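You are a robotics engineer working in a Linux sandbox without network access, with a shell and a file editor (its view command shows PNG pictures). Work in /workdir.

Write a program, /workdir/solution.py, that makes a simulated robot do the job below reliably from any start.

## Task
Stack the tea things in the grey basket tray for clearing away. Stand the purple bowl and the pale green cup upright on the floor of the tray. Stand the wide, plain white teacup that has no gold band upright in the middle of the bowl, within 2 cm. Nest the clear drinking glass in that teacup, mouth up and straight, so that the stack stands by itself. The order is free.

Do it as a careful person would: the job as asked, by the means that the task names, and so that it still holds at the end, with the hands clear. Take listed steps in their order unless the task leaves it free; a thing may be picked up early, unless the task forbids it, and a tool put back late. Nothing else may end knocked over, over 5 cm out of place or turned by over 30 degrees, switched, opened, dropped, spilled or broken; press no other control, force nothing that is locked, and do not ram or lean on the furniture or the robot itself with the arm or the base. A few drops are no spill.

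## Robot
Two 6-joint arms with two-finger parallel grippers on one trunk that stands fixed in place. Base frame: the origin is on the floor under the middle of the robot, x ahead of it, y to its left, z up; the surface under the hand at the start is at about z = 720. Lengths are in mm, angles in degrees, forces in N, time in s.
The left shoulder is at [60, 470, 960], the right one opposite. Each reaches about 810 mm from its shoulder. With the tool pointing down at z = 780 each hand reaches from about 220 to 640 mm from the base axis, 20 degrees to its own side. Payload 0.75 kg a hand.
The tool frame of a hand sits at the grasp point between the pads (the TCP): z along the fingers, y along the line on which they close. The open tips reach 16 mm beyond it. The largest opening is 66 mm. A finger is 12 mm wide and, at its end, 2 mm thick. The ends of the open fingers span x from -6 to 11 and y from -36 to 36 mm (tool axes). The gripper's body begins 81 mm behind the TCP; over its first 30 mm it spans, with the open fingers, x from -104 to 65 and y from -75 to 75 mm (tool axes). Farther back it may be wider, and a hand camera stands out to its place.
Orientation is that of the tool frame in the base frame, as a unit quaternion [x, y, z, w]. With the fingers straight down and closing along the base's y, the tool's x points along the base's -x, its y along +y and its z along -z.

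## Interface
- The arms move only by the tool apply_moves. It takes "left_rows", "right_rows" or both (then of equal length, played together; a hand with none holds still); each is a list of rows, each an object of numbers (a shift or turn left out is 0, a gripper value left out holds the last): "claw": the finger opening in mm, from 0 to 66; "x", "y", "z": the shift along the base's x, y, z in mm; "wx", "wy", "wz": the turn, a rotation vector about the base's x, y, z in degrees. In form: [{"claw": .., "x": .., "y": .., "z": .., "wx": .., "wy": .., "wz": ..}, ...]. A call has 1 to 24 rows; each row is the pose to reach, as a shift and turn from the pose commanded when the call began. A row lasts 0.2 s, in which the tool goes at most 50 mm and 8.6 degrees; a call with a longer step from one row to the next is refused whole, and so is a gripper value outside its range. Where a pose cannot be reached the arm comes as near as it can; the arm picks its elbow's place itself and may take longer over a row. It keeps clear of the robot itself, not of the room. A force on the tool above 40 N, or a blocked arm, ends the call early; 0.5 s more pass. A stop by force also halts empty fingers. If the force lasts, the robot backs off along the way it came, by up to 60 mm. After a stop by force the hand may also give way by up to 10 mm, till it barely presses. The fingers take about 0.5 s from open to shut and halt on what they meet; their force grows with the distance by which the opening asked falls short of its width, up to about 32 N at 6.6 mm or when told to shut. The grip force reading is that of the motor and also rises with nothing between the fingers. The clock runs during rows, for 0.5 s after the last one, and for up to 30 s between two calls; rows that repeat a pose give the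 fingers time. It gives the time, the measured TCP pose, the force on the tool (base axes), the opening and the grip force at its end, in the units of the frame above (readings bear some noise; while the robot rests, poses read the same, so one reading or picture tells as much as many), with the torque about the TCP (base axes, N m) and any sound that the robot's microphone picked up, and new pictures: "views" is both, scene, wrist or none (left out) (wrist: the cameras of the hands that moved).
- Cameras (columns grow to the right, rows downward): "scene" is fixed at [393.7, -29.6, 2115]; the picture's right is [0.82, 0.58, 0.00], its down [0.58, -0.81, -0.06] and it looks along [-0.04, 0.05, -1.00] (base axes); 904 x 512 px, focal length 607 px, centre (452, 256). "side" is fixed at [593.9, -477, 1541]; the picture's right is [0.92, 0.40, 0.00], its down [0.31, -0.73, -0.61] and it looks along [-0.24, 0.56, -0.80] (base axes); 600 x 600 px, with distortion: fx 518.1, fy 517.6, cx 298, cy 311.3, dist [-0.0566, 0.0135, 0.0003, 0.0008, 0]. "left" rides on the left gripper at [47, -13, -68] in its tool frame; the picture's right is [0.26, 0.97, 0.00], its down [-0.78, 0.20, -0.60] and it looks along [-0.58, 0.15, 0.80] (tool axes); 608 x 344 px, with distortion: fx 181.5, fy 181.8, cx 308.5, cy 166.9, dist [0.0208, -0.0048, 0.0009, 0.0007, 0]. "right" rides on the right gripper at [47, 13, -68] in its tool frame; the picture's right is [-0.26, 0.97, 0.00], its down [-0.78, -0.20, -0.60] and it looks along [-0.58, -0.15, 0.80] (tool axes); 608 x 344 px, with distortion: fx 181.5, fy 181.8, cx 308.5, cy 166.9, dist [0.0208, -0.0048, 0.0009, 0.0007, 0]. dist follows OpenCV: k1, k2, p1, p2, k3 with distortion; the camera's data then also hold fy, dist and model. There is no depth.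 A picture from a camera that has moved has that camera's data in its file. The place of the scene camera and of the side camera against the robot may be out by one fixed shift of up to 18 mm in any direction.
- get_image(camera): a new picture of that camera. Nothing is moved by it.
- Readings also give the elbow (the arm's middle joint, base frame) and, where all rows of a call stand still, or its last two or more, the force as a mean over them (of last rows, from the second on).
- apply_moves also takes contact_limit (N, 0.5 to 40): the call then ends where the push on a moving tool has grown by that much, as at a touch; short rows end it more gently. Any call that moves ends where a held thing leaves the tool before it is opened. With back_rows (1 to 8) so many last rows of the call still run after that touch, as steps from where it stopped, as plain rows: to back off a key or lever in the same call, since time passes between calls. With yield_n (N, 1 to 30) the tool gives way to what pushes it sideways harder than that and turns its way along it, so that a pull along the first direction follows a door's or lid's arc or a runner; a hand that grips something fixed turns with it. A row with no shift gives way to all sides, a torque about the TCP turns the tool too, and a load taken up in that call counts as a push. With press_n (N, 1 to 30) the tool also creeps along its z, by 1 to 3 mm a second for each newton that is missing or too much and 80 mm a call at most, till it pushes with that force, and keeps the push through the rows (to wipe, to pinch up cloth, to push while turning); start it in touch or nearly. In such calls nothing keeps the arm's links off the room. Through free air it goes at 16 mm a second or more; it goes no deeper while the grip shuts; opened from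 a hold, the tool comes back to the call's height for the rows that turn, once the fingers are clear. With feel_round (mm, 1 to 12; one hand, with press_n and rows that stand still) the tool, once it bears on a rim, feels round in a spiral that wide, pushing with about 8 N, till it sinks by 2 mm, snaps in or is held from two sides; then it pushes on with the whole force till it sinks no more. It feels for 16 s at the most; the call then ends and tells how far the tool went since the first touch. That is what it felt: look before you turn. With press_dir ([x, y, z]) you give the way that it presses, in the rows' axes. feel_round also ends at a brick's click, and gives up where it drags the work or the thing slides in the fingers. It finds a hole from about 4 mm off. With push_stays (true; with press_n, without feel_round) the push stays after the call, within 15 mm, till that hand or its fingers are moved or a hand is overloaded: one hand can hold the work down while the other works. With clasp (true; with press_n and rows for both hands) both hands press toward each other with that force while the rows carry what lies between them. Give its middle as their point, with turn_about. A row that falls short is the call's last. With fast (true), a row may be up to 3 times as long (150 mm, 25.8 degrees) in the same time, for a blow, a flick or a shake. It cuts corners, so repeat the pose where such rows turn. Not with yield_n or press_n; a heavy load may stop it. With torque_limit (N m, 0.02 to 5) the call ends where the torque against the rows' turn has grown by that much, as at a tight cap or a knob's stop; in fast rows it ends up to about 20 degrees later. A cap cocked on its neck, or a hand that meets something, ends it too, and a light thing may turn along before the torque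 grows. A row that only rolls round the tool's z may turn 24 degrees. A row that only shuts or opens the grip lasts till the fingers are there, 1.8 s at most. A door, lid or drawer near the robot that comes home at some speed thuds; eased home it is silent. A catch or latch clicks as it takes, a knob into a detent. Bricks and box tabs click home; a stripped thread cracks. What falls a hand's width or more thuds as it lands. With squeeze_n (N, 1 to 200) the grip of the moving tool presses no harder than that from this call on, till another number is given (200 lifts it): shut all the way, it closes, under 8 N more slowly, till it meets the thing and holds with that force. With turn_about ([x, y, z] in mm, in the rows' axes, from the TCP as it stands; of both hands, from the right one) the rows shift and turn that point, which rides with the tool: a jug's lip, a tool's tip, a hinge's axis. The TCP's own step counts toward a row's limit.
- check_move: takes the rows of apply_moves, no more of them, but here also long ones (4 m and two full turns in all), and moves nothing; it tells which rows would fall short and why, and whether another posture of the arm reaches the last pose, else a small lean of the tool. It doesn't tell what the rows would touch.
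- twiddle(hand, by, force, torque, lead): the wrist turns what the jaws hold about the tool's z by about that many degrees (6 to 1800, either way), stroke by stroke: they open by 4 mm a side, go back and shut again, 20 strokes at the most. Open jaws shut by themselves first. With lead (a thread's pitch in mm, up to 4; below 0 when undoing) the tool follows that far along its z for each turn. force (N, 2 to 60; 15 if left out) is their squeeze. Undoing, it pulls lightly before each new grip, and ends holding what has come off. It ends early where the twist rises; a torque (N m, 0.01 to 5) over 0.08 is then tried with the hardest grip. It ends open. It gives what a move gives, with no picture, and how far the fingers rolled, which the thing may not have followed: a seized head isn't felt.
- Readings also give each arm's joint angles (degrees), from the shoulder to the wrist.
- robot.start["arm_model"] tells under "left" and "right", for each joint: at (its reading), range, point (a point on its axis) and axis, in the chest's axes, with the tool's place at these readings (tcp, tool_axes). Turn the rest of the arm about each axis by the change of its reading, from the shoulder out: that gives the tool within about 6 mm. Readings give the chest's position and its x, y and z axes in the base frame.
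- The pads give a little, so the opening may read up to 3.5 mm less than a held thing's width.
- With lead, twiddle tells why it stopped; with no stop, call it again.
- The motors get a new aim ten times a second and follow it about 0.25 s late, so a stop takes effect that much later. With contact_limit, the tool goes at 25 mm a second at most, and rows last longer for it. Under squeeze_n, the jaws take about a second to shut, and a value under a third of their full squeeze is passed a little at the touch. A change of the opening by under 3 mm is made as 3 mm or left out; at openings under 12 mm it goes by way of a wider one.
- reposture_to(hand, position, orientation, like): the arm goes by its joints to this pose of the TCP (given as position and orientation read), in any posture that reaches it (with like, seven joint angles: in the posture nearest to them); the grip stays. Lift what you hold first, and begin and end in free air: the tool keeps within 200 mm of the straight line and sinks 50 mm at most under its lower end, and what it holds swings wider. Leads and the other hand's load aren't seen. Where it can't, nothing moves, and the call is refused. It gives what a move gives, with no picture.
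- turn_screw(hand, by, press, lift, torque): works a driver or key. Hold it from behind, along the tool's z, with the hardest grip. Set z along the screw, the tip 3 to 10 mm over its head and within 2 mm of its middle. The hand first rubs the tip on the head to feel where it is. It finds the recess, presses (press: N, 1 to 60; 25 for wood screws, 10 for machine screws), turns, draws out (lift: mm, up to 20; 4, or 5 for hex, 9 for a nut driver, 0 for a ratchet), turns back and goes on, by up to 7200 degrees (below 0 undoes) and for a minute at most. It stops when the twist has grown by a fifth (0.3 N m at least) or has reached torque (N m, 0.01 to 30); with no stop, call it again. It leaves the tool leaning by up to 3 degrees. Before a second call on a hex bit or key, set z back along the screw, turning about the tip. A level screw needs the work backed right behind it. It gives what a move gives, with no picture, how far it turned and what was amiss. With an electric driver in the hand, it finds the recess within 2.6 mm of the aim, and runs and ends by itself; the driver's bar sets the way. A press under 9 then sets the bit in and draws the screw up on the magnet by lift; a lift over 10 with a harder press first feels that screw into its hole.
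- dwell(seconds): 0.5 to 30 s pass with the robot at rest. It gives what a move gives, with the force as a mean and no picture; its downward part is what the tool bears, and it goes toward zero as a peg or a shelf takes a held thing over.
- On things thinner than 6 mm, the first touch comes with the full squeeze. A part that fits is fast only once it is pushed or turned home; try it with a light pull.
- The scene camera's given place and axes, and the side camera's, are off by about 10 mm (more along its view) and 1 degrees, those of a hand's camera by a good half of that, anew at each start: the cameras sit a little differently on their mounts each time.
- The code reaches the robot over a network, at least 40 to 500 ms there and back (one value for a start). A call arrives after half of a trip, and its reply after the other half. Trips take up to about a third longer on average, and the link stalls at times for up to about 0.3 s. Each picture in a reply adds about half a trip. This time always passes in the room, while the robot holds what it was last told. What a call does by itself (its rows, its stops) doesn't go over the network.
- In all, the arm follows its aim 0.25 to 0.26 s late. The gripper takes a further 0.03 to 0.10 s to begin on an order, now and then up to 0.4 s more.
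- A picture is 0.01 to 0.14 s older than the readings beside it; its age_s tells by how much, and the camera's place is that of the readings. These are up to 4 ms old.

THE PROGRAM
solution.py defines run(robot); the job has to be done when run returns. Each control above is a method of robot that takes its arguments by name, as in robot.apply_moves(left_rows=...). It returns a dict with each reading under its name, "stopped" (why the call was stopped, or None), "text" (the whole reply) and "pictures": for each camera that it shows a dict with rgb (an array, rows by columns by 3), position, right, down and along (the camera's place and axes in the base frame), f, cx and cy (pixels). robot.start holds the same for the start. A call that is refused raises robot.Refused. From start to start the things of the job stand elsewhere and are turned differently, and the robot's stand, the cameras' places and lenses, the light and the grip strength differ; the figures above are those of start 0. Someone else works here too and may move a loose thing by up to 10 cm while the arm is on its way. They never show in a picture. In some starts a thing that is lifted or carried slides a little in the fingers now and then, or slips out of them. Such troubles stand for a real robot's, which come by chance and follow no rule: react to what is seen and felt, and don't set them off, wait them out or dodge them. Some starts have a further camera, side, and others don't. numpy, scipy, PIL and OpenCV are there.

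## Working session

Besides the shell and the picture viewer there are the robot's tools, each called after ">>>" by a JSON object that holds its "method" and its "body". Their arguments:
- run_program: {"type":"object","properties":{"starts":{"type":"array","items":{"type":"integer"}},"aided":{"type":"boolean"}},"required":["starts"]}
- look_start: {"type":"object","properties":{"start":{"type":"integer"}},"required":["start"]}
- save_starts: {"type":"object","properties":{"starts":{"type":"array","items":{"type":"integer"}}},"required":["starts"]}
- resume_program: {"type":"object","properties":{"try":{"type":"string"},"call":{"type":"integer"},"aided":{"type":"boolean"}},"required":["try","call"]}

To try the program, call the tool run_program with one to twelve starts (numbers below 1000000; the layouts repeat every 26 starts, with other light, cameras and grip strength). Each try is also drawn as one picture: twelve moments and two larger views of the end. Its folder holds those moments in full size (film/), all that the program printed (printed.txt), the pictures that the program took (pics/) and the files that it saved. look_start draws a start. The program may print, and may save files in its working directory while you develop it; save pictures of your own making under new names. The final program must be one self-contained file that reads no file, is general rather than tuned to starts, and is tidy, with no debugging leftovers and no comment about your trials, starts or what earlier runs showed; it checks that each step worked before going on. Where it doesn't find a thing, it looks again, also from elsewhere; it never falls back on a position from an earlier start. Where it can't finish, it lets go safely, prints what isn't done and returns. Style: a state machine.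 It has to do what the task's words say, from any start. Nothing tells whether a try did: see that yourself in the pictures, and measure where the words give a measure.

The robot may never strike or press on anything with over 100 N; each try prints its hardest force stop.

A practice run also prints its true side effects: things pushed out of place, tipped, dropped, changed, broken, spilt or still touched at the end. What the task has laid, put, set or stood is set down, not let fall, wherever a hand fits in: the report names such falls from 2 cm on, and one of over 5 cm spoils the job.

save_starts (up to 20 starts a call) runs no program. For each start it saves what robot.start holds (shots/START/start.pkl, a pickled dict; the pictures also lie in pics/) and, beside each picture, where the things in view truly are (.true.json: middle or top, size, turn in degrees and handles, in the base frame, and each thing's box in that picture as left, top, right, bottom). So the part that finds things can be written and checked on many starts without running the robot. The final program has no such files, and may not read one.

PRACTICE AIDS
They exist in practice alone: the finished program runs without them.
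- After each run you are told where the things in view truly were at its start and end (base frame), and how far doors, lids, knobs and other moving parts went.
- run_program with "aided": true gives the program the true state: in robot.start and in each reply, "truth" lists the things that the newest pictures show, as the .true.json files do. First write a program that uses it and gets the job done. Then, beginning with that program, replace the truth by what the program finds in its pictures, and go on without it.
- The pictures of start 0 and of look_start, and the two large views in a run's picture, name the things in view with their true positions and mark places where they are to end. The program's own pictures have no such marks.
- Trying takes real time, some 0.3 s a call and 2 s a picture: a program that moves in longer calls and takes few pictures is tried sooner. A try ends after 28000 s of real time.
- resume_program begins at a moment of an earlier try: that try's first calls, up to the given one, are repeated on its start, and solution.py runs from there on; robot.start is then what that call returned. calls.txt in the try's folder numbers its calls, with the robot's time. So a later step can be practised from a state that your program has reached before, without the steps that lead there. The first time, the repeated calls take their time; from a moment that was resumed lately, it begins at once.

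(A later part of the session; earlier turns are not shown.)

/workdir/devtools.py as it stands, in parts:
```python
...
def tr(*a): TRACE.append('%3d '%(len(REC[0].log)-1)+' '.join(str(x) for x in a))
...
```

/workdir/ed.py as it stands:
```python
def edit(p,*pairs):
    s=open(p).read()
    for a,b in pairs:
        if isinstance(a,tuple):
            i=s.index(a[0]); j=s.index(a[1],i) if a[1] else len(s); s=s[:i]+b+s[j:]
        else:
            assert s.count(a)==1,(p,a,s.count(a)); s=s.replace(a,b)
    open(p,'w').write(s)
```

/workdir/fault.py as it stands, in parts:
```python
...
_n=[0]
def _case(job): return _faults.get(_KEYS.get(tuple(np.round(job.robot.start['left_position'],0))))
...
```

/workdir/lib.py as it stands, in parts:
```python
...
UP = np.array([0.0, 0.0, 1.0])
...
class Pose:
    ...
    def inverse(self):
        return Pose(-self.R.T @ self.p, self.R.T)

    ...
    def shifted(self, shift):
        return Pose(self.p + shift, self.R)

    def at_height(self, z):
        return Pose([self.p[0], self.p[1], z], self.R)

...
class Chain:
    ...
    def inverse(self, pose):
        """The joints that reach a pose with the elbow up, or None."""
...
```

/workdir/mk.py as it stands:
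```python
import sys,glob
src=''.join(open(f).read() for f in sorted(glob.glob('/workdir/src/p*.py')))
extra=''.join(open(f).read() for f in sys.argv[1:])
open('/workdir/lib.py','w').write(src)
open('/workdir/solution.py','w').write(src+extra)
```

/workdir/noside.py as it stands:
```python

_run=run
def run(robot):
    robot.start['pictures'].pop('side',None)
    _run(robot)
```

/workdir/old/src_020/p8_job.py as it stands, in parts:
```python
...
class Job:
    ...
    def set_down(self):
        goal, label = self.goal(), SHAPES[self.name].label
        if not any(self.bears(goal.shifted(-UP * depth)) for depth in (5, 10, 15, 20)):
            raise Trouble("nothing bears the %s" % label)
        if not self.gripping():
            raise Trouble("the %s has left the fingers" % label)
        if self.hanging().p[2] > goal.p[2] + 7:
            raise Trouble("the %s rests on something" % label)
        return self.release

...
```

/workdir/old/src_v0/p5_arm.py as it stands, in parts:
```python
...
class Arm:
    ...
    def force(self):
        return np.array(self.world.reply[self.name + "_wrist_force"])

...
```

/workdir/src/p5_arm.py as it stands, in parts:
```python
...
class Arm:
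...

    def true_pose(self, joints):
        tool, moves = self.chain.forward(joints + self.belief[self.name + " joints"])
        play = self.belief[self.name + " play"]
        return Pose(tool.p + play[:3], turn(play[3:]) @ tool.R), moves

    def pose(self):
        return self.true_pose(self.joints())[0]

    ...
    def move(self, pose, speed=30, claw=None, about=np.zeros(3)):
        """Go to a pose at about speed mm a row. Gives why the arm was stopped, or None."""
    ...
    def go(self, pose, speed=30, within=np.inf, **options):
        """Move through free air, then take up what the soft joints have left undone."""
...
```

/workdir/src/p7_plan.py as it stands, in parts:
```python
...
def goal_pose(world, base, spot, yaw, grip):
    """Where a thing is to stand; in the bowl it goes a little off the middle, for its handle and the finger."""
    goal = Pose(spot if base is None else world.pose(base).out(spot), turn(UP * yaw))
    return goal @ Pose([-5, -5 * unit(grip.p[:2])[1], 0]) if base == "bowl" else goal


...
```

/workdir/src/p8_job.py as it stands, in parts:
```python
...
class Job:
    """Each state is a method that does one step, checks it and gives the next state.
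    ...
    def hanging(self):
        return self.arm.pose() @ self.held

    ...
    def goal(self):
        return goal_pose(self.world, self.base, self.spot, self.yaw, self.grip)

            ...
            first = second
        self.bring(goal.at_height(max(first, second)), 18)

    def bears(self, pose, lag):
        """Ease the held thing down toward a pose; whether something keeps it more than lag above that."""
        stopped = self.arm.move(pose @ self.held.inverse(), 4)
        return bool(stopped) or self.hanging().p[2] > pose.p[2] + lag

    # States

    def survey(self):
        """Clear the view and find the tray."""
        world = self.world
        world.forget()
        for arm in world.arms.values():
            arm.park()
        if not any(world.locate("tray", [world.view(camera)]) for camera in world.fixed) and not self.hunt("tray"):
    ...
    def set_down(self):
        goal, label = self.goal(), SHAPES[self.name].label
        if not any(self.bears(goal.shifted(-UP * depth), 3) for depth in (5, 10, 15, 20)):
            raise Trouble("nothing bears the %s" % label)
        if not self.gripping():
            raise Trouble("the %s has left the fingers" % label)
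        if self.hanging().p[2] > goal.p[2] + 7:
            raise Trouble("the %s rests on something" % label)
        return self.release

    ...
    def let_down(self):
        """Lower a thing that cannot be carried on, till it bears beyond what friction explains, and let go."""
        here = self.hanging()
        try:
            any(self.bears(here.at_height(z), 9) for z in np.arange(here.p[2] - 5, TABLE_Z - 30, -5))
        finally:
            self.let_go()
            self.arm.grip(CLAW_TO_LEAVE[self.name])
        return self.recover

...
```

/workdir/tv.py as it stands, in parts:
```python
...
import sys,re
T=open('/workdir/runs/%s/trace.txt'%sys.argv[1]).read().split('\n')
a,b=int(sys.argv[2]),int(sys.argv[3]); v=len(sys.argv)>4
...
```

```bash
cd /workdir && cat > /tmp/e.py <<'EOF'
import sys; sys.path.insert(0,'/workdir')
from ed import edit
edit('/workdir/src/p5_arm.py',
 ('''    def true_pose(self, joints):''','''    def upward_force(self):
        return self.world.reply[self.name + "_wrist_force"][2]

    def true_pose(self, joints):'''))
edit('/workdir/src/p8_job.py',
 (('    def bears(self','    # States'),'''    def bears(self, pose, force=-np.inf):
        """Ease the held thing down to a pose; whether it has come to bear on something before, with that force."""
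        stopped = self.arm.move(pose @ self.held.inverse(), 4)
        return bool(stopped) or self.hanging().p[2] > pose.p[2] + 3 and self.arm.upward_force() > force

'''),
 ('self.bears(goal.shifted(-UP * depth), 3) for','self.bears(goal.shifted(-UP * depth)) for'),
 ('till it bears beyond what friction explains, and let go.','till it pushes harder than friction would, and let go.'))
EOF
python3 /tmp/e.py; grep -l "left the" runs/0*/trace.txt | while read f; do grep -q STAGED $f || { echo $f; grep -B3 -A0 "TROUBLE.*left the" $f | cut -c1-200; grep -A40 "TROUBLE.*left the" $f | grep locate | head -2| cut -c1-200; }; done
```

```text
runs/013_start3/trace.txt
 99  held teacup [-0.6 -1.3 -0.9  0.1 -0.7  1.4] [513.  245.3 742.6  -0.7   0.  -87.1] TRUE [518.3 240.5 741. ] tilt 1 yaw -87.0
 99 == carry teacup cpu 13
100   move left [480.7 220.6 879. ] v 14 err [ -1.4  -1.7 -25.1  -0.7  -0.2  -0.1] F [ 1.6 -1.8  1.2] w 0.0 elb 82 j6 -24 STOP stopped in row 7 (left hand): the held thing left the tool; the commanded
100 !! TROUBLE carry the left arm was stopped: stopped in row 7 (left hand): the held thing left the tool; the commanded pose is now the measured one
105  locate teacup 3 False [513.  245.3 742.6  -0.7   0.  -87.1] TRUE [515.3 202.4 675. ] tilt 58 yaw -82.0
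108  locate teacup 1 False [513.  245.3 742.6  -0.7   0.  -87.1] TRUE [515.3 202.4 675. ] tilt 58 yaw -82.0
runs/015_start59/trace.txt
126  held glass [ 2.4  0.1 -2.5  0.  -0.7  0.6] [ 324.5 -289.   738.1   -0.2   -0.1    0.7] TRUE [ 318. -288.  741.] tilt 1 yaw -91.0
126 == carry glass cpu 17
128   move right [ 317.  -256.7  923.3] v 14 err [  2.2  -0.3 -21.1  -0.   -0.3  -0.1] F [1.6 0.6 1. ] w 0.0 elb 103 j6 24 STOP stopped in row 8 (right hand): the held thing left the tool; the command
128 !! TROUBLE carry the right arm was stopped: stopped in row 8 (right hand): the held thing left the tool; the commanded pose is now the measured one
130  locate glass 2 True [ 295.1 -238.4  720.    -0.    -0.     0. ] TRUE [ 291. -241.  720.] tilt 0 yaw -106.0
runs/015_start60/trace.txt
 96  held teacup [-1.4 -1.7 -1.5 -0.4 -0.5  1.6] [520.1 240.5 742.9  -0.2   0.6 -86.6] TRUE [517.1 242.5 741. ] tilt 2 yaw -86.0
 96 == carry teacup cpu 14
 98   move left [487.9 214.9 879.8] v 14 err [ 0.3 -1.9  3.1 -0.5 -0.1  0.2] F [ 3.8 -2.9  2.2] w 0.0 elb 78 j6 -26 STOP stopped in row 11 (left hand): the held thing left the tool; the commanded pose
 98 !! TROUBLE carry the left arm was stopped: stopped in row 11 (left hand): the held thing left the tool; the commanded pose is now the measured one
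102  locate teacup 2 True [ 293.2 -585.3  720.     0.     0.    72. ] TRUE [501.3 195.  675. ] tilt 58 yaw -73.0
108  locate teacup 2 True [515.9 186.1 720.    0.    0.  -56. ] TRUE [501.3 195.  675. ] tilt 58 yaw -73.0
runs/017_start52/trace.txt
 81  held cup [ 1.9 -8.2  3.5 -4.1 -3.4 -3.6] [ 373.3 -350.4  747.3   -3.6    4.7  -95.3] TRUE [ 375.3 -346.7  741. ] tilt 7 yaw -99.0
 81 == carry cup cpu 15
 83   move right [ 376.8 -320.3  905.2] v 14 err [  4.4   1.8 -56.6  -2.    2.3  -0.2] F [-0.8  0.3  0. ] w 0.0 elb 106 j6 20 STOP stopped in row 7 (right hand): the held thing left the tool; the comm
 83 !! TROUBLE carry the right arm was stopped: stopped in row 7 (right hand): the held thing left the tool; the commanded pose is now the measured one
 92  locate cup 4 True [ 373.3 -325.6  720.1    0.    -0.  -100. ] TRUE [ 372.3 -323.7  717. ] tilt 6 yaw -99.0
runs/021_start34/trace.txt
108   move left [490.5 217.6 751. ] v 4 err [ 2.7 -4.3 11.6 -0.8 -1.  -0.4] F [-5.6  1.7 27.7] w 3.9 elb 85 j6 -26 
109 == recover teacup cpu 22
111   move left [484.7 213.1 795.4] v 8 err [ -2.2   4.4 -38.9   0.3   1.2   0.1] F [ 7.1 -5.2 -0.1] w 15.0 elb 87 j6 -27 STOP stopped in row 5 (left hand): the held thing left the tool; the commanded
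111 !! TROUBLE recover the left arm was stopped: stopped in row 5 (left hand): the held thing left the tool; the commanded pose is now the measured one
122  locate teacup 4 True [515.8 236.6 720.5  -0.2   0.1 -92. ] TRUE [513.4 238.5 720. ] tilt 0 yaw -92.0
```

```bash
cd /workdir && cat > /tmp/e.py <<'EOF'
import sys; sys.path.insert(0,'/workdir')
from ed import edit
edit('/workdir/src/p8_job.py',('self.bears(here.at_height(z), 9) for','self.bears(here.at_height(z), force=9) for'))
s=open('/workdir/fault.py').read()
import re
s=re.sub(r"_faults=\{.*?\}\n","_faults={52:('glass','again'),53:('teacup','again'),54:('cup','again'),55:('bowl','again'),56:('glass','lift'),57:('teacup','lift'),58:('glass','again'),59:('teacup','again')}\n",s)
s+='''_check=Job.check
def check(s):
    r=_check(s); c=_case(s)
    if c and c==(s.name,'again') and _n[0]<1: _n[0]+=1; s.slipped.add(s.name); tr('!! FAULT',c)
    return r
Job.check=check
'''
open('/workdir/fault.py','w').write(s)
EOF
python3 /tmp/e.py; python3 mk.py devtools.py fault.py noside.py && python3 -c "import solution"
```

```text
(no output)
```

>>> {"method": "run_program", "body": {"starts": [52,53,54,55,56,57,58,59,60,61], "aided": true}}

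```text
start 52: the program ran to its end; ended at 379 s after 178 calls; force stops 0; side effects: none; picture: runs/022_start52/film.png
truly, at the start (base frame, mm): purple plastic bowl middle [323.0, 320.0, 760.0], turned -24.0 degrees; grey basket tray top [441.0, -38.0, 723.0], turned -91.0 degrees; gold-banded cup middle [435.0, -304.0, 755.0], turned -90.0 degrees; teacup middle [520.0, 178.0, 751.0], turned -90.0 degrees; purple tub top [323.0, 320.0, 724.0], turned -24.0 degrees; drinking glass middle [320.0, -290.0, 774.0], turned -90.0 degrees; teacup top [520.0, 190.0, 727.0], turned -90.0 degrees; grey basket tray middle [441.0, -38.0, 754.0], turned -91.0 degrees
truly, at the end (base frame, mm): purple plastic bowl middle [383.0, -17.0, 763.0], turned -159.0 degrees; grey basket tray top [441.0, -38.0, 723.0], turned -91.0 degrees; gold-banded cup middle [521.0, -93.0, 758.0], turned 22.0 degrees; teacup middle [384.0, -27.0, 758.0], turned -127.0 degrees; purple tub top [383.0, -17.0, 727.0], turned -159.0 degrees; drinking glass middle [391.0, -18.0, 793.0], turned 46.0 degrees; teacup top [391.0, -17.0, 734.0], turned -127.0 degrees; pink tea box lid middle [520.0, -455.0, 765.0], turned 25.0 degrees; left zip lip middle [231.0, -645.0, 723.0], turned -86.0 degrees; pink tea box middle [520.0, -455.0, 743.0], turned 25.0 degrees; clear zip bag middle [298.0, -700.0, 727.0]; middle zip lip middle [235.0, -705.0, 723.0], turned -86.0 degrees; pink sugar box lid middle [565.0, -550.0, 765.0], turned 28.0 degrees; pink sugar box middle [565.0, -550.0, 743.0], turned 28.0 degrees; bag clip arm middle [482.0, -663.0, 725.0], turned to 0.0 degrees (shut 0.0, open 70.0)
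truly, parts that move: bag clip arm turns from 0 (shut) to 70 (open) degrees: 0 at the start, 0 to 0 on the way, 0 at the end; bag clip catch turns from 0 (shut) to 35 (open) degrees: -0 at the start, -0 to -0 on the way, -0 at the end

start 53: the program ran to its end; ended at 458 s after 194 calls; force stops 0; side effects: none; picture: runs/022_start53/film.png
truly, at the start (base frame, mm): purple plastic bowl middle [329.0, 299.0, 760.0], turned 62.0 degrees; grey basket tray top [440.0, 0.0, 723.0], turned -90.0 degrees; gold-banded cup middle [435.0, -254.0, 755.0], turned -90.0 degrees; teacup middle [520.0, 228.0, 751.0], turned -90.0 degrees; purple tub top [329.0, 299.0, 724.0], turned 62.0 degrees; drinking glass middle [320.0, -240.0, 774.0], turned -90.0 degrees; teacup top [520.0, 240.0, 727.0], turned -90.0 degrees; grey basket tray middle [440.0, 0.0, 754.0], turned -90.0 degrees; small paper scrap middle [654.0, -23.0, 721.0], its own corners [[649.0, -12.0, 721.0], [649.0, -34.0, 721.0], [659.0, -34.0, 721.0], [659.0, -12.0, 720.0]], 100% lying open; paper napkin middle [627.0, 403.0, 725.0], its own corners [[582.0, 457.0, 724.0], [599.0, 340.0, 725.0], [672.0, 350.0, 725.0], [656.0, 467.0, 725.0]], 100% lying open; paper napkin middle [630.0, 407.0, 724.0], its own corners [[587.0, 461.0, 724.0], [599.0, 344.0, 724.0], [673.0, 352.0, 724.0], [661.0, 469.0, 724.0]], 100% lying open; paper napkin middle [636.0, 399.0, 724.0], its own corners [[600.0, 458.0, 724.0], [599.0, 340.0, 724.0], [673.0, 340.0, 724.0], [674.0, 458.0, 724.0]], 100% lying open; pink tea box lid middle [520.0, -405.0, 765.0], turned 25.0 degrees
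truly, at the end (base frame, mm): purple plastic bowl middle [377.0, -4.0, 763.0], turned -120.0 degrees; grey basket tray top [440.0, 0.0, 723.0], turned -90.0 degrees; gold-banded cup middle [528.0, -51.0, 758.0], turned 15.0 degrees; teacup middle [377.0, -11.0, 758.0], turned -115.0 degrees; purple tub top [377.0, -4.0, 727.0], turned -120.0 degrees; drinking glass middle [382.0, 0.0, 793.0], turned 1.0 degrees; teacup top [382.0, 0.0, 734.0], turned -115.0 degrees; left zip lip middle [231.0, -595.0, 723.0], turned -86.0 degrees; pink tea box lid middle [520.0, -405.0, 765.0], turned 25.0 degrees; clear zip bag middle [298.0, -650.0, 727.0]; middle zip lip middle [235.0, -655.0, 723.0], turned -86.0 degrees; pink tea box middle [520.0, -405.0, 743.0], turned 25.0 degrees; pink sugar box lid middle [565.0, -500.0, 765.0], turned 28.0 degrees; bag clip catch middle [505.0, -572.0, 725.0], turned to -0.0 degrees (shut 0.0, open 35.0); bag clip arm middle [482.0, -614.0, 725.0], turned to 0.0 degrees (shut 0.0, open 70.0); right zip lip middle [239.0, -714.0, 723.0], turned -86.0 degrees
truly, parts that move: bag clip catch turns from 0 (shut) to 35 (open) degrees: -0 at the start, -0 to -0 on the way, -0 at the end; bag clip arm turns from 0 (shut) to 70 (open) degrees: 0 at the start, 0 to 0 on the way, 0 at the end
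approach: the purple bowl is not where it was

start 54: the program ran to its end; ended at 337 s after 179 calls; force stops 0; side effects: none; picture: runs/022_start54/film.png
truly, at the start (base frame, mm): purple plastic bowl middle [325.0, 306.0, 760.0], turned -28.0 degrees; grey basket tray top [440.0, 0.0, 723.0], turned -90.0 degrees; gold-banded cup middle [435.0, -254.0, 755.0], turned -90.0 degrees; teacup middle [520.0, 228.0, 751.0], turned -90.0 degrees; purple tub top [325.0, 306.0, 724.0], turned -28.0 degrees; drinking glass middle [320.0, -240.0, 774.0], turned -90.0 degrees; teacup top [520.0, 240.0, 727.0], turned -90.0 degrees; grey basket tray middle [440.0, 0.0, 754.0], turned -90.0 degrees; paper napkin middle [627.0, 403.0, 725.0], its own corners [[582.0, 457.0, 724.0], [599.0, 340.0, 725.0], [672.0, 350.0, 725.0], [656.0, 467.0, 725.0]], 100% lying open; paper napkin middle [630.0, 407.0, 724.0], its own corners [[587.0, 461.0, 724.0], [599.0, 344.0, 724.0], [673.0, 352.0, 724.0], [661.0, 469.0, 724.0]], 100% lying open; paper napkin middle [636.0, 399.0, 724.0], its own corners [[600.0, 458.0, 724.0], [599.0, 340.0, 724.0], [673.0, 340.0, 724.0], [674.0, 458.0, 724.0]], 100% lying open
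truly, at the end (base frame, mm): purple plastic bowl middle [378.0, 4.0, 763.0], turned -162.0 degrees; grey basket tray top [440.0, 0.0, 723.0], turned -90.0 degrees; gold-banded cup middle [526.0, -53.0, 758.0], turned 18.0 degrees; teacup middle [377.0, -5.0, 758.0], turned -118.0 degrees; purple tub top [378.0, 4.0, 727.0], turned -162.0 degrees; drinking glass middle [382.0, 6.0, 793.0], turned 0.0 degrees; teacup top [383.0, 6.0, 734.0], turned -118.0 degrees; left zip lip middle [231.0, -595.0, 723.0], turned -86.0 degrees; pink tea box lid middle [520.0, -405.0, 765.0], turned 25.0 degrees; clear zip bag middle [298.0, -650.0, 727.0]; middle zip lip middle [235.0, -655.0, 723.0], turned -86.0 degrees; pink tea box middle [520.0, -405.0, 743.0], turned 25.0 degrees; pink sugar box lid middle [565.0, -500.0, 765.0], turned 28.0 degrees; bag clip catch middle [505.0, -572.0, 725.0], turned to -0.0 degrees (shut 0.0, open 35.0); bag clip arm middle [482.0, -614.0, 725.0], turned to 0.0 degrees (shut 0.0, open 70.0); right zip lip middle [239.0, -714.0, 723.0], turned -86.0 degrees
truly, parts that move: bag clip catch turns from 0 (shut) to 35 (open) degrees: -0 at the start, -0 to -0 on the way, -0 at the end; bag clip arm turns from 0 (shut) to 70 (open) degrees: 0 at the start, 0 to 0 on the way, 0 at the end

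start 55: the program ran to its end; ended at 326 s after 179 calls; force stops 0; side effects: none; picture: runs/022_start55/film.png
truly, at the start (base frame, mm): purple plastic bowl middle [340.0, 277.0, 760.0], turned -121.0 degrees; grey basket tray top [376.0, -15.0, 723.0], turned -94.0 degrees; gold-banded cup middle [435.0, -254.0, 755.0], turned -90.0 degrees; teacup middle [520.0, 228.0, 751.0], turned -90.0 degrees; purple tub top [340.0, 277.0, 724.0], turned -121.0 degrees; drinking glass middle [320.0, -240.0, 774.0], turned -90.0 degrees; teacup top [520.0, 240.0, 727.0], turned -90.0 degrees; grey basket tray middle [376.0, -15.0, 754.0], turned -94.0 degrees; small paper scrap middle [654.0, -23.0, 721.0], its own corners [[649.0, -12.0, 721.0], [649.0, -34.0, 721.0], [659.0, -34.0, 721.0], [659.0, -12.0, 720.0]], 100% lying open; pink tea box lid middle [520.0, -405.0, 765.0], turned 25.0 degrees; pink tea box middle [520.0, -405.0, 743.0], turned 25.0 degrees
truly, at the end (base frame, mm): purple plastic bowl middle [316.0, 1.0, 763.0], turned -140.0 degrees; grey basket tray top [376.0, -15.0, 723.0], turned -94.0 degrees; gold-banded cup middle [456.0, -71.0, 758.0], turned 27.0 degrees; teacup middle [314.0, -9.0, 758.0], turned -117.0 degrees; purple tub top [316.0, 1.0, 727.0], turned -140.0 degrees; drinking glass middle [320.0, 3.0, 793.0], turned -28.0 degrees; teacup top [320.0, 2.0, 734.0], turned -117.0 degrees; left zip lip middle [231.0, -595.0, 723.0], turned -86.0 degrees; clear zip bag middle [298.0, -650.0, 727.0]; pink tea box lid middle [520.0, -405.0, 765.0], turned 25.0 degrees; middle zip lip middle [235.0, -655.0, 723.0], turned -86.0 degrees; pink tea box middle [520.0, -405.0, 743.0], turned 25.0 degrees; pink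 sugar box lid middle [565.0, -500.0, 765.0], turned 28.0 degrees; right zip lip middle [239.0, -714.0, 723.0], turned -86.0 degrees; bag clip catch middle [505.0, -572.0, 725.0], turned to -0.0 degrees (shut 0.0, open 35.0); bag clip arm middle [482.0, -614.0, 725.0], turned to 0.0 degrees (shut 0.0, open 70.0)
truly, parts that move: bag clip catch turns from 0 (shut) to 35 (open) degrees: -0 at the start, -0 to -0 on the way, -0 at the end; bag clip arm turns from 0 (shut) to 70 (open) degrees: 0 at the start, 0 to 0 on the way, 0 at the end

start 56: the program ran to its end; ended at 435 s after 185 calls; force stops 0; side effects: none; picture: runs/022_start56/film.png
truly, at the start (base frame, mm): purple plastic bowl middle [314.0, 345.0, 760.0], turned -143.0 degrees; grey basket tray top [413.0, -83.0, 723.0], turned 82.0 degrees; gold-banded cup middle [435.0, -304.0, 755.0], turned -90.0 degrees; teacup middle [520.0, 178.0, 751.0], turned -90.0 degrees; purple tub top [314.0, 345.0, 724.0], turned -143.0 degrees; drinking glass middle [320.0, -290.0, 774.0], turned -90.0 degrees; teacup top [520.0, 190.0, 727.0], turned -90.0 degrees; grey basket tray middle [413.0, -83.0, 754.0], turned 82.0 degrees; small paper scrap middle [654.0, -73.0, 721.0], its own corners [[649.0, -62.0, 721.0], [649.0, -84.0, 721.0], [659.0, -84.0, 721.0], [659.0, -62.0, 720.0]], 100% lying open; paper napkin middle [627.0, 354.0, 725.0], its own corners [[582.0, 407.0, 724.0], [599.0, 290.0, 725.0], [672.0, 300.0, 725.0], [656.0, 417.0, 725.0]], 100% lying open; paper napkin middle [630.0, 357.0, 724.0], its own corners [[587.0, 412.0, 724.0], [599.0, 294.0, 724.0], [673.0, 302.0, 724.0], [660.0, 419.0, 724.0]], 100% lying open; paper napkin middle [636.0, 349.0, 724.0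], its own corners [[599.0, 408.0, 724.0], [599.0, 290.0, 724.0], [673.0, 290.0, 724.0], [673.0, 408.0, 724.0]], 100% lying open
truly, at the end (base frame, mm): purple plastic bowl middle [352.0, -53.0, 763.0], turned -52.0 degrees; grey basket tray top [413.0, -83.0, 723.0], turned 82.0 degrees; gold-banded cup middle [494.0, -154.0, 758.0], turned -27.0 degrees; teacup middle [349.0, -65.0, 758.0], turned -135.0 degrees; purple tub top [352.0, -53.0, 727.0], turned -52.0 degrees; drinking glass middle [359.0, -56.0, 792.0], turned 14.0 degrees; teacup top [357.0, -56.0, 734.0], turned -135.0 degrees; pink tea box lid middle [520.0, -455.0, 765.0], turned 25.0 degrees; left zip lip middle [231.0, -645.0, 723.0], turned -86.0 degrees; pink tea box middle [520.0, -455.0, 743.0], turned 25.0 degrees; clear zip bag middle [298.0, -700.0, 727.0]; middle zip lip middle [235.0, -705.0, 723.0], turned -86.0 degrees; pink sugar box lid middle [565.0, -550.0, 765.0], turned 28.0 degrees; bag clip catch middle [505.0, -622.0, 725.0], turned to -0.0 degrees (shut 0.0, open 35.0); pink sugar box middle [565.0, -550.0, 743.0], turned 28.0 degrees; bag clip arm middle [482.0, -663.0, 725.0], turned to 0.0 degrees (shut 0.0, open 70.0)
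truly, parts that move: bag clip catch turns from 0 (shut) to 35 (open) degrees: -0 at the start, -0 to -0 on the way, -0 at the end; bag clip arm turns from 0 (shut) to 70 (open) degrees: 0 at the start, 0 to 0 on the way, 0 at the end; kettle lid turns from 0 (shut) to 82 (open) degrees: -0 at the start, -0 to -0 on the way, -0 at the end
approach: the pale green cup is not where it was

start 57: the program ran to its end; ended at 377 s after 182 calls; force stops 0; side effects: none; picture: runs/022_start57/film.png
truly, at the start (base frame, mm): purple plastic bowl middle [324.0, 354.0, 760.0], turned 135.0 degrees; grey basket tray top [448.0, -22.0, 723.0], turned -79.0 degrees; gold-banded cup middle [435.0, -254.0, 755.0], turned -90.0 degrees; teacup middle [520.0, 228.0, 751.0], turned -90.0 degrees; purple tub top [324.0, 354.0, 724.0], turned 135.0 degrees; drinking glass middle [320.0, -240.0, 774.0], turned -90.0 degrees; teacup top [520.0, 240.0, 727.0], turned -90.0 degrees; grey basket tray middle [448.0, -22.0, 754.0], turned -79.0 degrees; paper napkin middle [627.0, 404.0, 725.0], its own corners [[582.0, 457.0, 724.0], [599.0, 340.0, 725.0], [672.0, 350.0, 725.0], [656.0, 467.0, 725.0]], 100% lying open; paper napkin middle [630.0, 407.0, 724.0], its own corners [[587.0, 462.0, 724.0], [599.0, 344.0, 724.0], [673.0, 352.0, 724.0], [660.0, 469.0, 724.0]], 100% lying open; paper napkin middle [636.0, 399.0, 724.0], its own corners [[599.0, 458.0, 724.0], [599.0, 340.0, 724.0], [673.0, 340.0, 724.0], [673.0, 458.0, 724.0]], 100% lying open; small paper scrap middle [654.0, -23.0, 721.0], its own corners [[649.0, -12.0, 721.0], [649.0, -34.0, 721.0], [659.0, -34.0, 721.0], [659.0, -12.0, 720.0]], 100% lying open; pink tea box lid middle [520.0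, -405.0, 765.0], turned 25.0 degrees; pink tea box middle [520.0, -405.0, 743.0], turned 25.0 degrees
truly, at the end (base frame, mm): purple plastic bowl middle [378.0, -13.0, 763.0], turned 164.0 degrees; grey basket tray top [448.0, -22.0, 723.0], turned -79.0 degrees; gold-banded cup middle [523.0, -64.0, 758.0], turned 33.0 degrees; teacup middle [377.0, -25.0, 758.0], turned -120.0 degrees; purple tub top [378.0, -13.0, 727.0], turned 164.0 degrees; drinking glass middle [383.0, -14.0, 793.0], turned 32.0 degrees; teacup top [383.0, -14.0, 734.0], turned -120.0 degrees; left zip lip middle [231.0, -595.0, 723.0], turned -86.0 degrees; pink tea box lid middle [520.0, -405.0, 765.0], turned 25.0 degrees; clear zip bag middle [298.0, -650.0, 727.0]; middle zip lip middle [235.0, -655.0, 723.0], turned -86.0 degrees; pink tea box middle [520.0, -405.0, 743.0], turned 25.0 degrees; pink sugar box lid middle [565.0, -500.0, 765.0], turned 28.0 degrees; right zip lip middle [239.0, -714.0, 723.0], turned -86.0 degrees; pink sugar box middle [565.0, -500.0, 743.0], turned 28.0 degrees
truly, parts that move: bag clip catch turns from 0 (shut) to 35 (open) degrees: -0 at the start, -0 to -0 on the way, -0 at the end; bag clip arm turns from 0 (shut) to 70 (open) degrees: 0 at the start, 0 to 0 on the way, 0 at the end

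start 58: the program ran to its end; ended at 378 s after 180 calls; force stops 0; side effects: none; picture: runs/022_start58/film.png
truly, at the start (base frame, mm): purple plastic bowl middle [340.0, 282.0, 760.0], turned 152.0 degrees; grey basket tray top [467.0, -19.0, 723.0], turned -91.0 degrees; gold-banded cup middle [435.0, -254.0, 755.0], turned -90.0 degrees; teacup middle [520.0, 228.0, 751.0], turned -90.0 degrees; purple tub top [340.0, 282.0, 724.0], turned 152.0 degrees; drinking glass middle [320.0, -240.0, 774.0], turned -90.0 degrees; teacup top [520.0, 240.0, 727.0], turned -90.0 degrees; grey basket tray middle [467.0, -19.0, 754.0], turned -91.0 degrees; small paper scrap middle [654.0, -23.0, 721.0], its own corners [[649.0, -12.0, 721.0], [649.0, -34.0, 721.0], [659.0, -34.0, 721.0], [659.0, -12.0, 720.0]], 100% lying open; pink tea box lid middle [520.0, -405.0, 765.0], turned 25.0 degrees; paper napkin middle [627.0, 404.0, 725.0], its own corners [[582.0, 457.0, 724.0], [599.0, 340.0, 725.0], [672.0, 350.0, 725.0], [656.0, 467.0, 725.0]], 100% lying open; paper napkin middle [636.0, 399.0, 724.0], its own corners [[599.0, 458.0, 724.0], [599.0, 340.0, 724.0], [673.0, 340.0, 724.0], [673.0, 458.0, 724.0]], 100% lying open; paper napkin middle [630.0, 407.0, 724.0], its own corners [[587.0, 462.0, 724.0], [599.0, 344.0, 724.0], [673.0, 352.0, 724.0], [660.0, 469.0, 724.0]], 100% lying open; pink tea box middle [520.0, -405.0, 743.0], turned 25.0 degrees
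truly, at the end (base frame, mm): purple plastic bowl middle [406.0, -6.0, 763.0], turned 35.0 degrees; grey basket tray top [467.0, -19.0, 723.0], turned -91.0 degrees; gold-banded cup middle [553.0, -79.0, 758.0], turned 18.0 degrees; teacup middle [405.0, -17.0, 758.0], turned -131.0 degrees; purple tub top [406.0, -6.0, 727.0], turned 35.0 degrees; drinking glass middle [413.0, -9.0, 793.0], turned -6.0 degrees; teacup top [413.0, -8.0, 734.0], turned -131.0 degrees; left zip lip middle [231.0, -595.0, 723.0], turned -86.0 degrees; clear zip bag middle [298.0, -650.0, 727.0]; pink tea box lid middle [520.0, -405.0, 765.0], turned 25.0 degrees; middle zip lip middle [235.0, -655.0, 723.0], turned -86.0 degrees; pink tea box middle [520.0, -405.0, 743.0], turned 25.0 degrees; pink sugar box lid middle [565.0, -500.0, 765.0], turned 28.0 degrees; right zip lip middle [239.0, -714.0, 723.0], turned -86.0 degrees; bag clip arm middle [482.0, -613.0, 725.0], turned to 0.0 degrees (shut 0.0, open 70.0); yellow bag clip middle [483.0, -619.0, 725.0], turned 62.0 degrees
truly, parts that move: bag clip catch turns from 0 (shut) to 35 (open) degrees: -0 at the start, -0 to -0 on the way, -0 at the end; bag clip arm turns from 0 (shut) to 70 (open) degrees: 0 at the start, 0 to 0 on the way, 0 at the end

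start 59: the program ran to its end; ended at 360 s after 183 calls; force stops 0; side effects: none; picture: runs/022_start59/film.png
truly, at the start (base frame, mm): purple plastic bowl middle [319.0, 280.0, 760.0], turned -168.0 degrees; grey basket tray top [453.0, -52.0, 723.0], turned 93.0 degrees; gold-banded cup middle [435.0, -304.0, 755.0], turned -90.0 degrees; teacup middle [520.0, 178.0, 751.0], turned -90.0 degrees; purple tub top [319.0, 280.0, 724.0], turned -168.0 degrees; drinking glass middle [320.0, -290.0, 774.0], turned -90.0 degrees; teacup top [520.0, 190.0, 727.0], turned -90.0 degrees; grey basket tray middle [453.0, -52.0, 754.0], turned 93.0 degrees
truly, at the end (base frame, mm): purple plastic bowl middle [388.0, -30.0, 763.0], turned 72.0 degrees; grey basket tray top [453.0, -52.0, 723.0], turned 93.0 degrees; gold-banded cup middle [527.0, -97.0, 758.0], turned 31.0 degrees; teacup middle [390.0, -39.0, 758.0], turned -120.0 degrees; purple tub top [388.0, -30.0, 727.0], turned 72.0 degrees; drinking glass middle [395.0, -28.0, 793.0], turned 30.0 degrees; teacup top [396.0, -28.0, 734.0], turned -120.0 degrees; left zip lip middle [231.0, -645.0, 723.0], turned -86.0 degrees; pink tea box lid middle [520.0, -455.0, 765.0], turned 25.0 degrees; pink tea box middle [520.0, -455.0, 743.0], turned 25.0 degrees; clear zip bag middle [298.0, -700.0, 727.0]; middle zip lip middle [235.0, -705.0, 723.0], turned -86.0 degrees; pink sugar box lid middle [565.0, -550.0, 765.0], turned 28.0 degrees; bag clip catch middle [505.0, -622.0, 725.0], turned to -0.0 degrees (shut 0.0, open 35.0); bag clip arm middle [482.0, -664.0, 725.0], turned to 0.0 degrees (shut 0.0, open 70.0); pink sugar box middle [565.0, -550.0, 743.0], turned 28.0 degrees
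truly, parts that move: bag clip catch turns from 0 (shut) to 35 (open) degrees: -0 at the start, -0 to -0 on the way, -0 at the end; bag clip arm turns from 0 (shut) to 70 (open) degrees: 0 at the start, 0 to 0 on the way, 0 at the end

start 60: the program ran to its end; ended at 311 s after 159 calls; force stops 0; side effects: none; picture: runs/022_start60/film.png
truly, at the start (base frame, mm): purple plastic bowl middle [364.0, 344.0, 760.0], turned 4.0 degrees; grey basket tray top [400.0, 2.0, 723.0], turned 88.0 degrees; gold-banded cup middle [435.0, -254.0, 755.0], turned -90.0 degrees; teacup middle [520.0, 228.0, 751.0], turned -90.0 degrees; purple tub top [364.0, 344.0, 724.0], turned 4.0 degrees; drinking glass middle [320.0, -240.0, 774.0], turned -90.0 degrees; teacup top [520.0, 240.0, 727.0], turned -90.0 degrees; grey basket tray middle [400.0, 2.0, 754.0], turned 88.0 degrees; paper napkin middle [627.0, 404.0, 725.0], its own corners [[582.0, 457.0, 724.0], [599.0, 340.0, 725.0], [672.0, 350.0, 725.0], [656.0, 467.0, 725.0]], 100% lying open; paper napkin middle [630.0, 407.0, 724.0], its own corners [[587.0, 462.0, 724.0], [599.0, 344.0, 724.0], [673.0, 352.0, 724.0], [660.0, 469.0, 724.0]], 100% lying open; paper napkin middle [636.0, 399.0, 724.0], its own corners [[599.0, 458.0, 724.0], [599.0, 340.0, 724.0], [673.0, 340.0, 724.0], [673.0, 458.0, 724.0]], 100% lying open
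truly, at the end (base frame, mm): purple plastic bowl middle [341.0, -1.0, 763.0], turned -148.0 degrees; grey basket tray top [400.0, 2.0, 723.0], turned 88.0 degrees; gold-banded cup middle [492.0, -48.0, 758.0], turned 43.0 degrees; teacup middle [342.0, -11.0, 758.0], turned -116.0 degrees; purple tub top [341.0, -1.0, 727.0], turned -148.0 degrees; drinking glass middle [347.0, 0.0, 793.0], turned -19.0 degrees; teacup top [347.0, 0.0, 734.0], turned -116.0 degrees; left zip lip middle [231.0, -595.0, 723.0], turned -86.0 degrees; clear zip bag middle [298.0, -650.0, 727.0]; pink tea box lid middle [520.0, -405.0, 765.0], turned 25.0 degrees; middle zip lip middle [235.0, -655.0, 723.0], turned -86.0 degrees; pink tea box middle [520.0, -405.0, 743.0], turned 25.0 degrees; pink sugar box lid middle [565.0, -500.0, 765.0], turned 28.0 degrees; right zip lip middle [239.0, -714.0, 723.0], turned -86.0 degrees; bag clip arm middle [482.0, -613.0, 725.0], turned to 0.0 degrees (shut 0.0, open 70.0); pink sugar box middle [565.0, -500.0, 743.0], turned 28.0 degrees
truly, parts that move: bag clip arm turns from 0 (shut) to 70 (open) degrees: 0 at the start, 0 to 0 on the way, 0 at the end; bag clip catch turns from 0 (shut) to 35 (open) degrees: -0 at the start, -0 to -0 on the way, -0 at the end
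approach: the purple bowl is not where it was

start 61: the program ran to its end; ended at 322 s after 154 calls; force stops 0; side effects: none; picture: runs/022_start61/film.png
truly, at the start (base frame, mm): purple plastic bowl middle [321.0, 372.0, 760.0], turned 56.0 degrees; grey basket tray top [460.0, -11.0, 723.0], turned -90.0 degrees; gold-banded cup middle [435.0, -254.0, 755.0], turned -90.0 degrees; teacup middle [520.0, 228.0, 751.0], turned -90.0 degrees; purple tub top [321.0, 372.0, 724.0], turned 56.0 degrees; drinking glass middle [320.0, -240.0, 774.0], turned -90.0 degrees; teacup top [520.0, 240.0, 727.0], turned -90.0 degrees; grey basket tray middle [460.0, -11.0, 754.0], turned -90.0 degrees; paper napkin middle [627.0, 403.0, 725.0], its own corners [[582.0, 457.0, 724.0], [599.0, 340.0, 725.0], [672.0, 350.0, 725.0], [656.0, 467.0, 725.0]], 100% lying open; paper napkin middle [630.0, 407.0, 724.0], its own corners [[587.0, 461.0, 724.0], [599.0, 344.0, 724.0], [673.0, 352.0, 724.0], [661.0, 469.0, 724.0]], 100% lying open; paper napkin middle [636.0, 399.0, 724.0], its own corners [[600.0, 458.0, 724.0], [599.0, 340.0, 724.0], [673.0, 340.0, 724.0], [674.0, 458.0, 724.0]], 100% lying open; small paper scrap middle [654.0, -23.0, 721.0], its own corners [[649.0, -12.0, 721.0], [649.0, -34.0, 721.0], [659.0, -34.0, 721.0], [659.0, -12.0, 720.0]], 100% lying open; pink tea box lid middle [520.0, -405.0, 765.0], turned 25.0 degrees
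truly, at the end (base frame, mm): purple plastic bowl middle [397.0, -3.0, 763.0], turned -108.0 degrees; grey basket tray top [460.0, -11.0, 723.0], turned -90.0 degrees; gold-banded cup middle [533.0, -65.0, 758.0], turned 56.0 degrees; teacup middle [398.0, -12.0, 758.0], turned -117.0 degrees; purple tub top [397.0, -3.0, 727.0], turned -108.0 degrees; drinking glass middle [403.0, -2.0, 793.0], turned -3.0 degrees; teacup top [403.0, -2.0, 734.0], turned -117.0 degrees; left zip lip middle [231.0, -595.0, 723.0], turned -86.0 degrees; clear zip bag middle [298.0, -650.0, 727.0]; pink tea box lid middle [520.0, -405.0, 765.0], turned 25.0 degrees; middle zip lip middle [235.0, -655.0, 723.0], turned -86.0 degrees; pink tea box middle [520.0, -405.0, 743.0], turned 25.0 degrees; pink sugar box lid middle [565.0, -500.0, 765.0], turned 28.0 degrees; bag clip catch middle [505.0, -572.0, 725.0], turned to -0.0 degrees (shut 0.0, open 35.0); right zip lip middle [239.0, -714.0, 723.0], turned -86.0 degrees; bag clip arm middle [482.0, -614.0, 725.0], turned to 0.0 degrees (shut 0.0, open 70.0)
truly, parts that move: bag clip arm turns from 0 (shut) to 70 (open) degrees: 0 at the start, 0 to 0 on the way, 0 at the end; bag clip catch turns from 0 (shut) to 35 (open) degrees: -0 at the start, -0 to -0 on the way, -0 at the end
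```

```bash
cd /workdir && python3 st.py 022 | cut -c1-170; cat > h4.py <<'EOF'
import sys,glob,pickle,numpy as np
rows=[]
for pat in sys.argv[1:]:
  for d in sorted(glob.glob('runs/%s*'%pat)):
    L=pickle.load(open(d+'/log.pkl','rb')); T={}
    for _,_,r in L:
        if isinstance(r,dict):
            for o in r.get('truth') or []:
                if not(o['name']=='gold-banded cup' and o.get('centre',[0])[0]>680): T[o['name'],'centre' in o]=o
    g,t,b,c=[T[k,True] for k in('drinking glass','teacup','purple plastic bowl','gold-banded cup')]
    ax=np.array(t['centre'][:2])-12.5*np.array([np.cos(np.radians(t['yaw'])),np.sin(np.radians(t['yaw']))])
    rows.append((g['tilt'],t['tilt'],b['tilt'],c['tilt'],np.linalg.norm(ax-b['centre'][:2]),np.linalg.norm(np.array(t['centre'][:2])-b['centre'][:2]),np.linalg.norm(ax-g['centre'][:2])))
    if rows[-1][0]>1 or rows[-1][4]>10 or rows[-1][5]>14: print(d,np.round(rows[-1],1))
R=np.array(rows); print(len(R)); print('glass tilt, teacup tilt, bowl tilt, cup tilt, axis off, bbox off, glass off'); print(np.percentile(R,[50,90,100],axis=0).round(1))
EOF
python3 h4.py 020 021 022
```

```text
##### 022_start52 calls 178  rms [1.2 0.9 1.4] z -6..2 elb 48.0 F 34 pitch ['0', '0', '0', '0', '0']
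   143 !! FAULT ('glass', 'again')
##### 022_start53 calls 194  rms [1.1 1.2 1.7] z -6..6 elb 43.0 F 31 pitch ['0', '10', '0', '-0', '0']
    30 !! TROUBLE approach the purple bowl is not where it was
   carry  55  held bowl [-2.  -2.   6.5  0.3  2.3  0.5] [ 375.5    0.6  825.8   -0.6   -2.2 -179.8] TRUE [376.   0. 820.] tilt 3 yaw -120.0
   125 !! FAULT ('teacup', 'again')
   carry 180  held glass [-2.9  0.1 -1.1  0.4  1.2 -0.7] [375.4  -4.7 829.3  -1.1   1.   89.2] TRUE [380.  -3. 828.] tilt 2 yaw 1.0
##### 022_start54 calls 179  rms [1.2 0.9 1.3] z -5..3 elb 44.0 F 32 pitch ['0', '10', '-20', '0', '0']
   carry  69  held cup [ 1.9 -3.3 -0.7 -2.8 -1.7 -0.1] [ 431.  -240.6  857.5   -2.     2.4  -86.5] TRUE [ 434.  -236.5  855. ] tilt 3 yaw -90.0
    82 !! FAULT ('cup', 'again')
##### 022_start55 calls 179  rms [1.2 1.1 1.7] z -5..4 elb 47.0 F 31 pitch ['0', '0', '0', '0', '-0']
   carry  42  held bowl [ 1.7 -3.8  4.1 -2.3  0.3  1.6] [319.2  -3.3 818.1  -1.9   0.7 -13.4] TRUE [318.  -1. 816.] tilt 1 yaw -136.0
    52 !! FAULT ('bowl', 'again')
   carry 102  held cup [-2.3 -3.8 -0.8 -3.4  2.  -0.8] [444.  -84.  828.1  -3.8   0.   29. ] TRUE [442.2 -83.8 825. ] tilt 3 yaw 28.0
   carry 165  held glass [-6.5 -0.5 -1.2 -0.3  4.1 -0.4] [318.9  -3.8 828.2  -3.6   2.2  59.4] TRUE [320.  -2. 825.] tilt 5 yaw -29.0
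##### 022_start56 calls 185  rms [1.1 1.  1.4] z -6..3 elb 36.0 F 32 pitch ['0', '-10', '0', '0', '0']
   carry  39  held bowl [ 1.5 -3.9 -2.6 -2.8 -1.5  0.7] [320.9 336.6 815.7  -2.8  -1.8   3.7] TRUE [318. 343. 810.] tilt 3 yaw -138.0
   carry  42  held bowl [-0.3  1.   5.5  1.   1.5  0.2] [352.5 -54.5 821.7  -1.5   1.   90.2] TRUE [349. -51. 819.] tilt 2 yaw -52.0
    60 !! TROUBLE approach the pale green cup is not where it was
   139 !! FAULT ('glass', 'lift')
   carry 171  held glass [ 0.7 -3.9 -0.1 -1.2 -0.   1.4] [363.5 -58.1 827.4   0.   -0.8 106.4] TRUE [358. -58. 826.] tilt 1 yaw 15.0
   lower 173  held glass [-1.2  3.5  0.3  1.5  0.8 -0.9] [358.1 -60.  805.1  -1.1   1.2 104.1] TRUE [356. -58. 803.] tilt 2 yaw 14.0
   lower 175  held glass [ 1.7 -3.6  0.2 -2.1 -1.   0.4] [365.4 -56.6 772.4   1.5  -1.7 105.3] TRUE [359. -58. 771.] tilt 1 yaw 15.0
##### 022_start57 calls 182  rms [1.3 1.2 1.7] z -6..7 elb 47.0 F 28 pitch ['0', '0', '0', '10', '0']
    97 !! FAULT ('teacup', 'lift')
##### 022_start58 calls 180  rms [1.4 1.3 1.7] z -4..4 elb 41.0 F 35 pitch ['0', '10', '0', '0', '-0']
   carry  41  held bowl [-4.5  0.3  1.5  0.3  1.3  1.9] [ 404.2    6.4  820.8    0.9   -0.7 -118. ] TRUE [405.   2. 816.] tilt 1 yaw 36.0
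   146 !! FAULT ('glass', 'again')
   lower 170  held glass [ 3.2 -3.3 -1.5 -2.2 -2.4 -0.1] [416.7  -2.  771.1   2.6  -2.1  89.9] TRUE [413.  -5. 768.] tilt 4 yaw -6.0
##### 022_start59 calls 183  rms [1.4 1.2 1.9] z -5..4 elb 36.0 F 34 pitch ['0', '0', '0', '0', '0']
   113 !! FAULT ('teacup', 'again')
   carry 132  held teacup [ -5.   -1.  -17.1  -2.6   4.1   0.7] [ 400.5  -25.6  812.8    4.9   -0.1 -119.4] TRUE [397.1 -30.1 806. ] tilt 4 yaw -119.0
   carry 165  held glass [ 0.4  2.7  0.6  0.9 -0.2 -0.7] [ 326.2 -290.9  831.9    0.4   -0.3   -0.1] TRUE [ 320. -292.  832.] tilt 1 yaw -91.0
##### 022_start60 calls 159  rms [1.  0.8 1.3] z -4..3 elb 46.0 F 34 pitch ['0', '0', '0', '0']
    31 !! TROUBLE approach the purple bowl is not where it was
   carry 116  held teacup [-2.7 -1.4 -0.6 -2.5  2.7 -0.2] [ 349.3    2.8  831.     3.3    0.9 -120.3] TRUE [345.7   3.1 827. ] tilt 4 yaw -117.0
##### 022_start61 calls 154  rms [1.4 1.4 2.3] z -6..9 elb 40.0 F 30 pitch ['0', '10', '0', '0']
   carry 110  held teacup [-2.2 -1.9 -2.9 -2.5  2.4  0.2] [ 402.     5.7  828.8    3.3    1.3 -119.9] TRUE [401.7   2.1 824. ] tilt 4 yaw -117.0
runs/020_start82 [2.  0.  0.  0.  4.7 9.8 1.1]
runs/020_start85 [ 3.   0.   0.   0.  10.4 17.1  1.4]
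runs/020_start89 [ 1.   0.   0.   0.  10.1 10.8  0.9]
runs/021_start33 [ 2.   0.   0.   0.   4.2 12.2  1.1]
runs/021_start83 [ 1.   0.   0.   0.   7.1 15.   0.1]
runs/022_start56 [ 2.   0.   0.   0.   6.6 12.4  1.2]
34
glass tilt, teacup tilt, bowl tilt, cup tilt, axis off, bbox off, glass off
[[ 1.   0.   0.   0.   6.3 10.8  0.9]
 [ 1.7  0.   0.   0.   8.5 12.3  1.2]
 [ 3.   0.   0.  87.  10.4 17.1  1.4]]
```

```bash
cd /workdir && sed -i 's/Pose(\[-5, -5 \* unit/Pose([-6.5, -5 * unit/' src/p7_plan.py && python3 mk.py && awk 'length>115{print FILENAME":"FNR": "length": "$0}' solution.py; wc solution.py; python3 -m pyflakes solution.py 2>&1 | head; python3 - <<'EOF'
import ast,re,collections
s=open('/workdir/solution.py').read(); t=ast.parse(s)
names=collections.Counter(re.findall(r'\w+',s))
for n in ast.walk(t):
    if isinstance(n,(ast.FunctionDef,ast.ClassDef)) and names[n.name]<2: print('unused',n.name)
    if isinstance(n,ast.Name) and isinstance(n.ctx,ast.Store) and names[n.id]<2: print('unused var',n.id)
    if isinstance(n,ast.Attribute) and isinstance(n.ctx,ast.Store) and len(re.findall(r'\.'+n.attr+r'\b',s))<2: print('unused attr',n.attr)
    if isinstance(n,ast.FunctionDef):
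        used={x.id for x in ast.walk(n) if isinstance(x,ast.Name) and isinstance(x.ctx,ast.Load)}
        for a in n.args.args:
            if a.arg not in used and a.arg not in('self','cls'): print('unused arg',n.name,a.arg)
        for x in ast.walk(n):
            if isinstance(x,ast.Name) and isinstance(x.ctx,ast.Store) and x.id not in used and x.id!='_': print('unused local',n.name,x.id)
EOF
grep -n -i -E "truth|trial|start [0-9]|open\(|pickle|debug" solution.py
```

```text
 1558  8288 71058 solution.py
python3.13: No module named pyflakes
unused __matmul__
unused __getitem__
```

```bash
cd /workdir && rm -rf old/src_023 && cp -r src old/src_023 && cp solution.py old/solution_023.py && md5sum solution.py
```

```text
4bd7ee32a3b5d6f1aef5f27e2b3f6c32  solution.py
```

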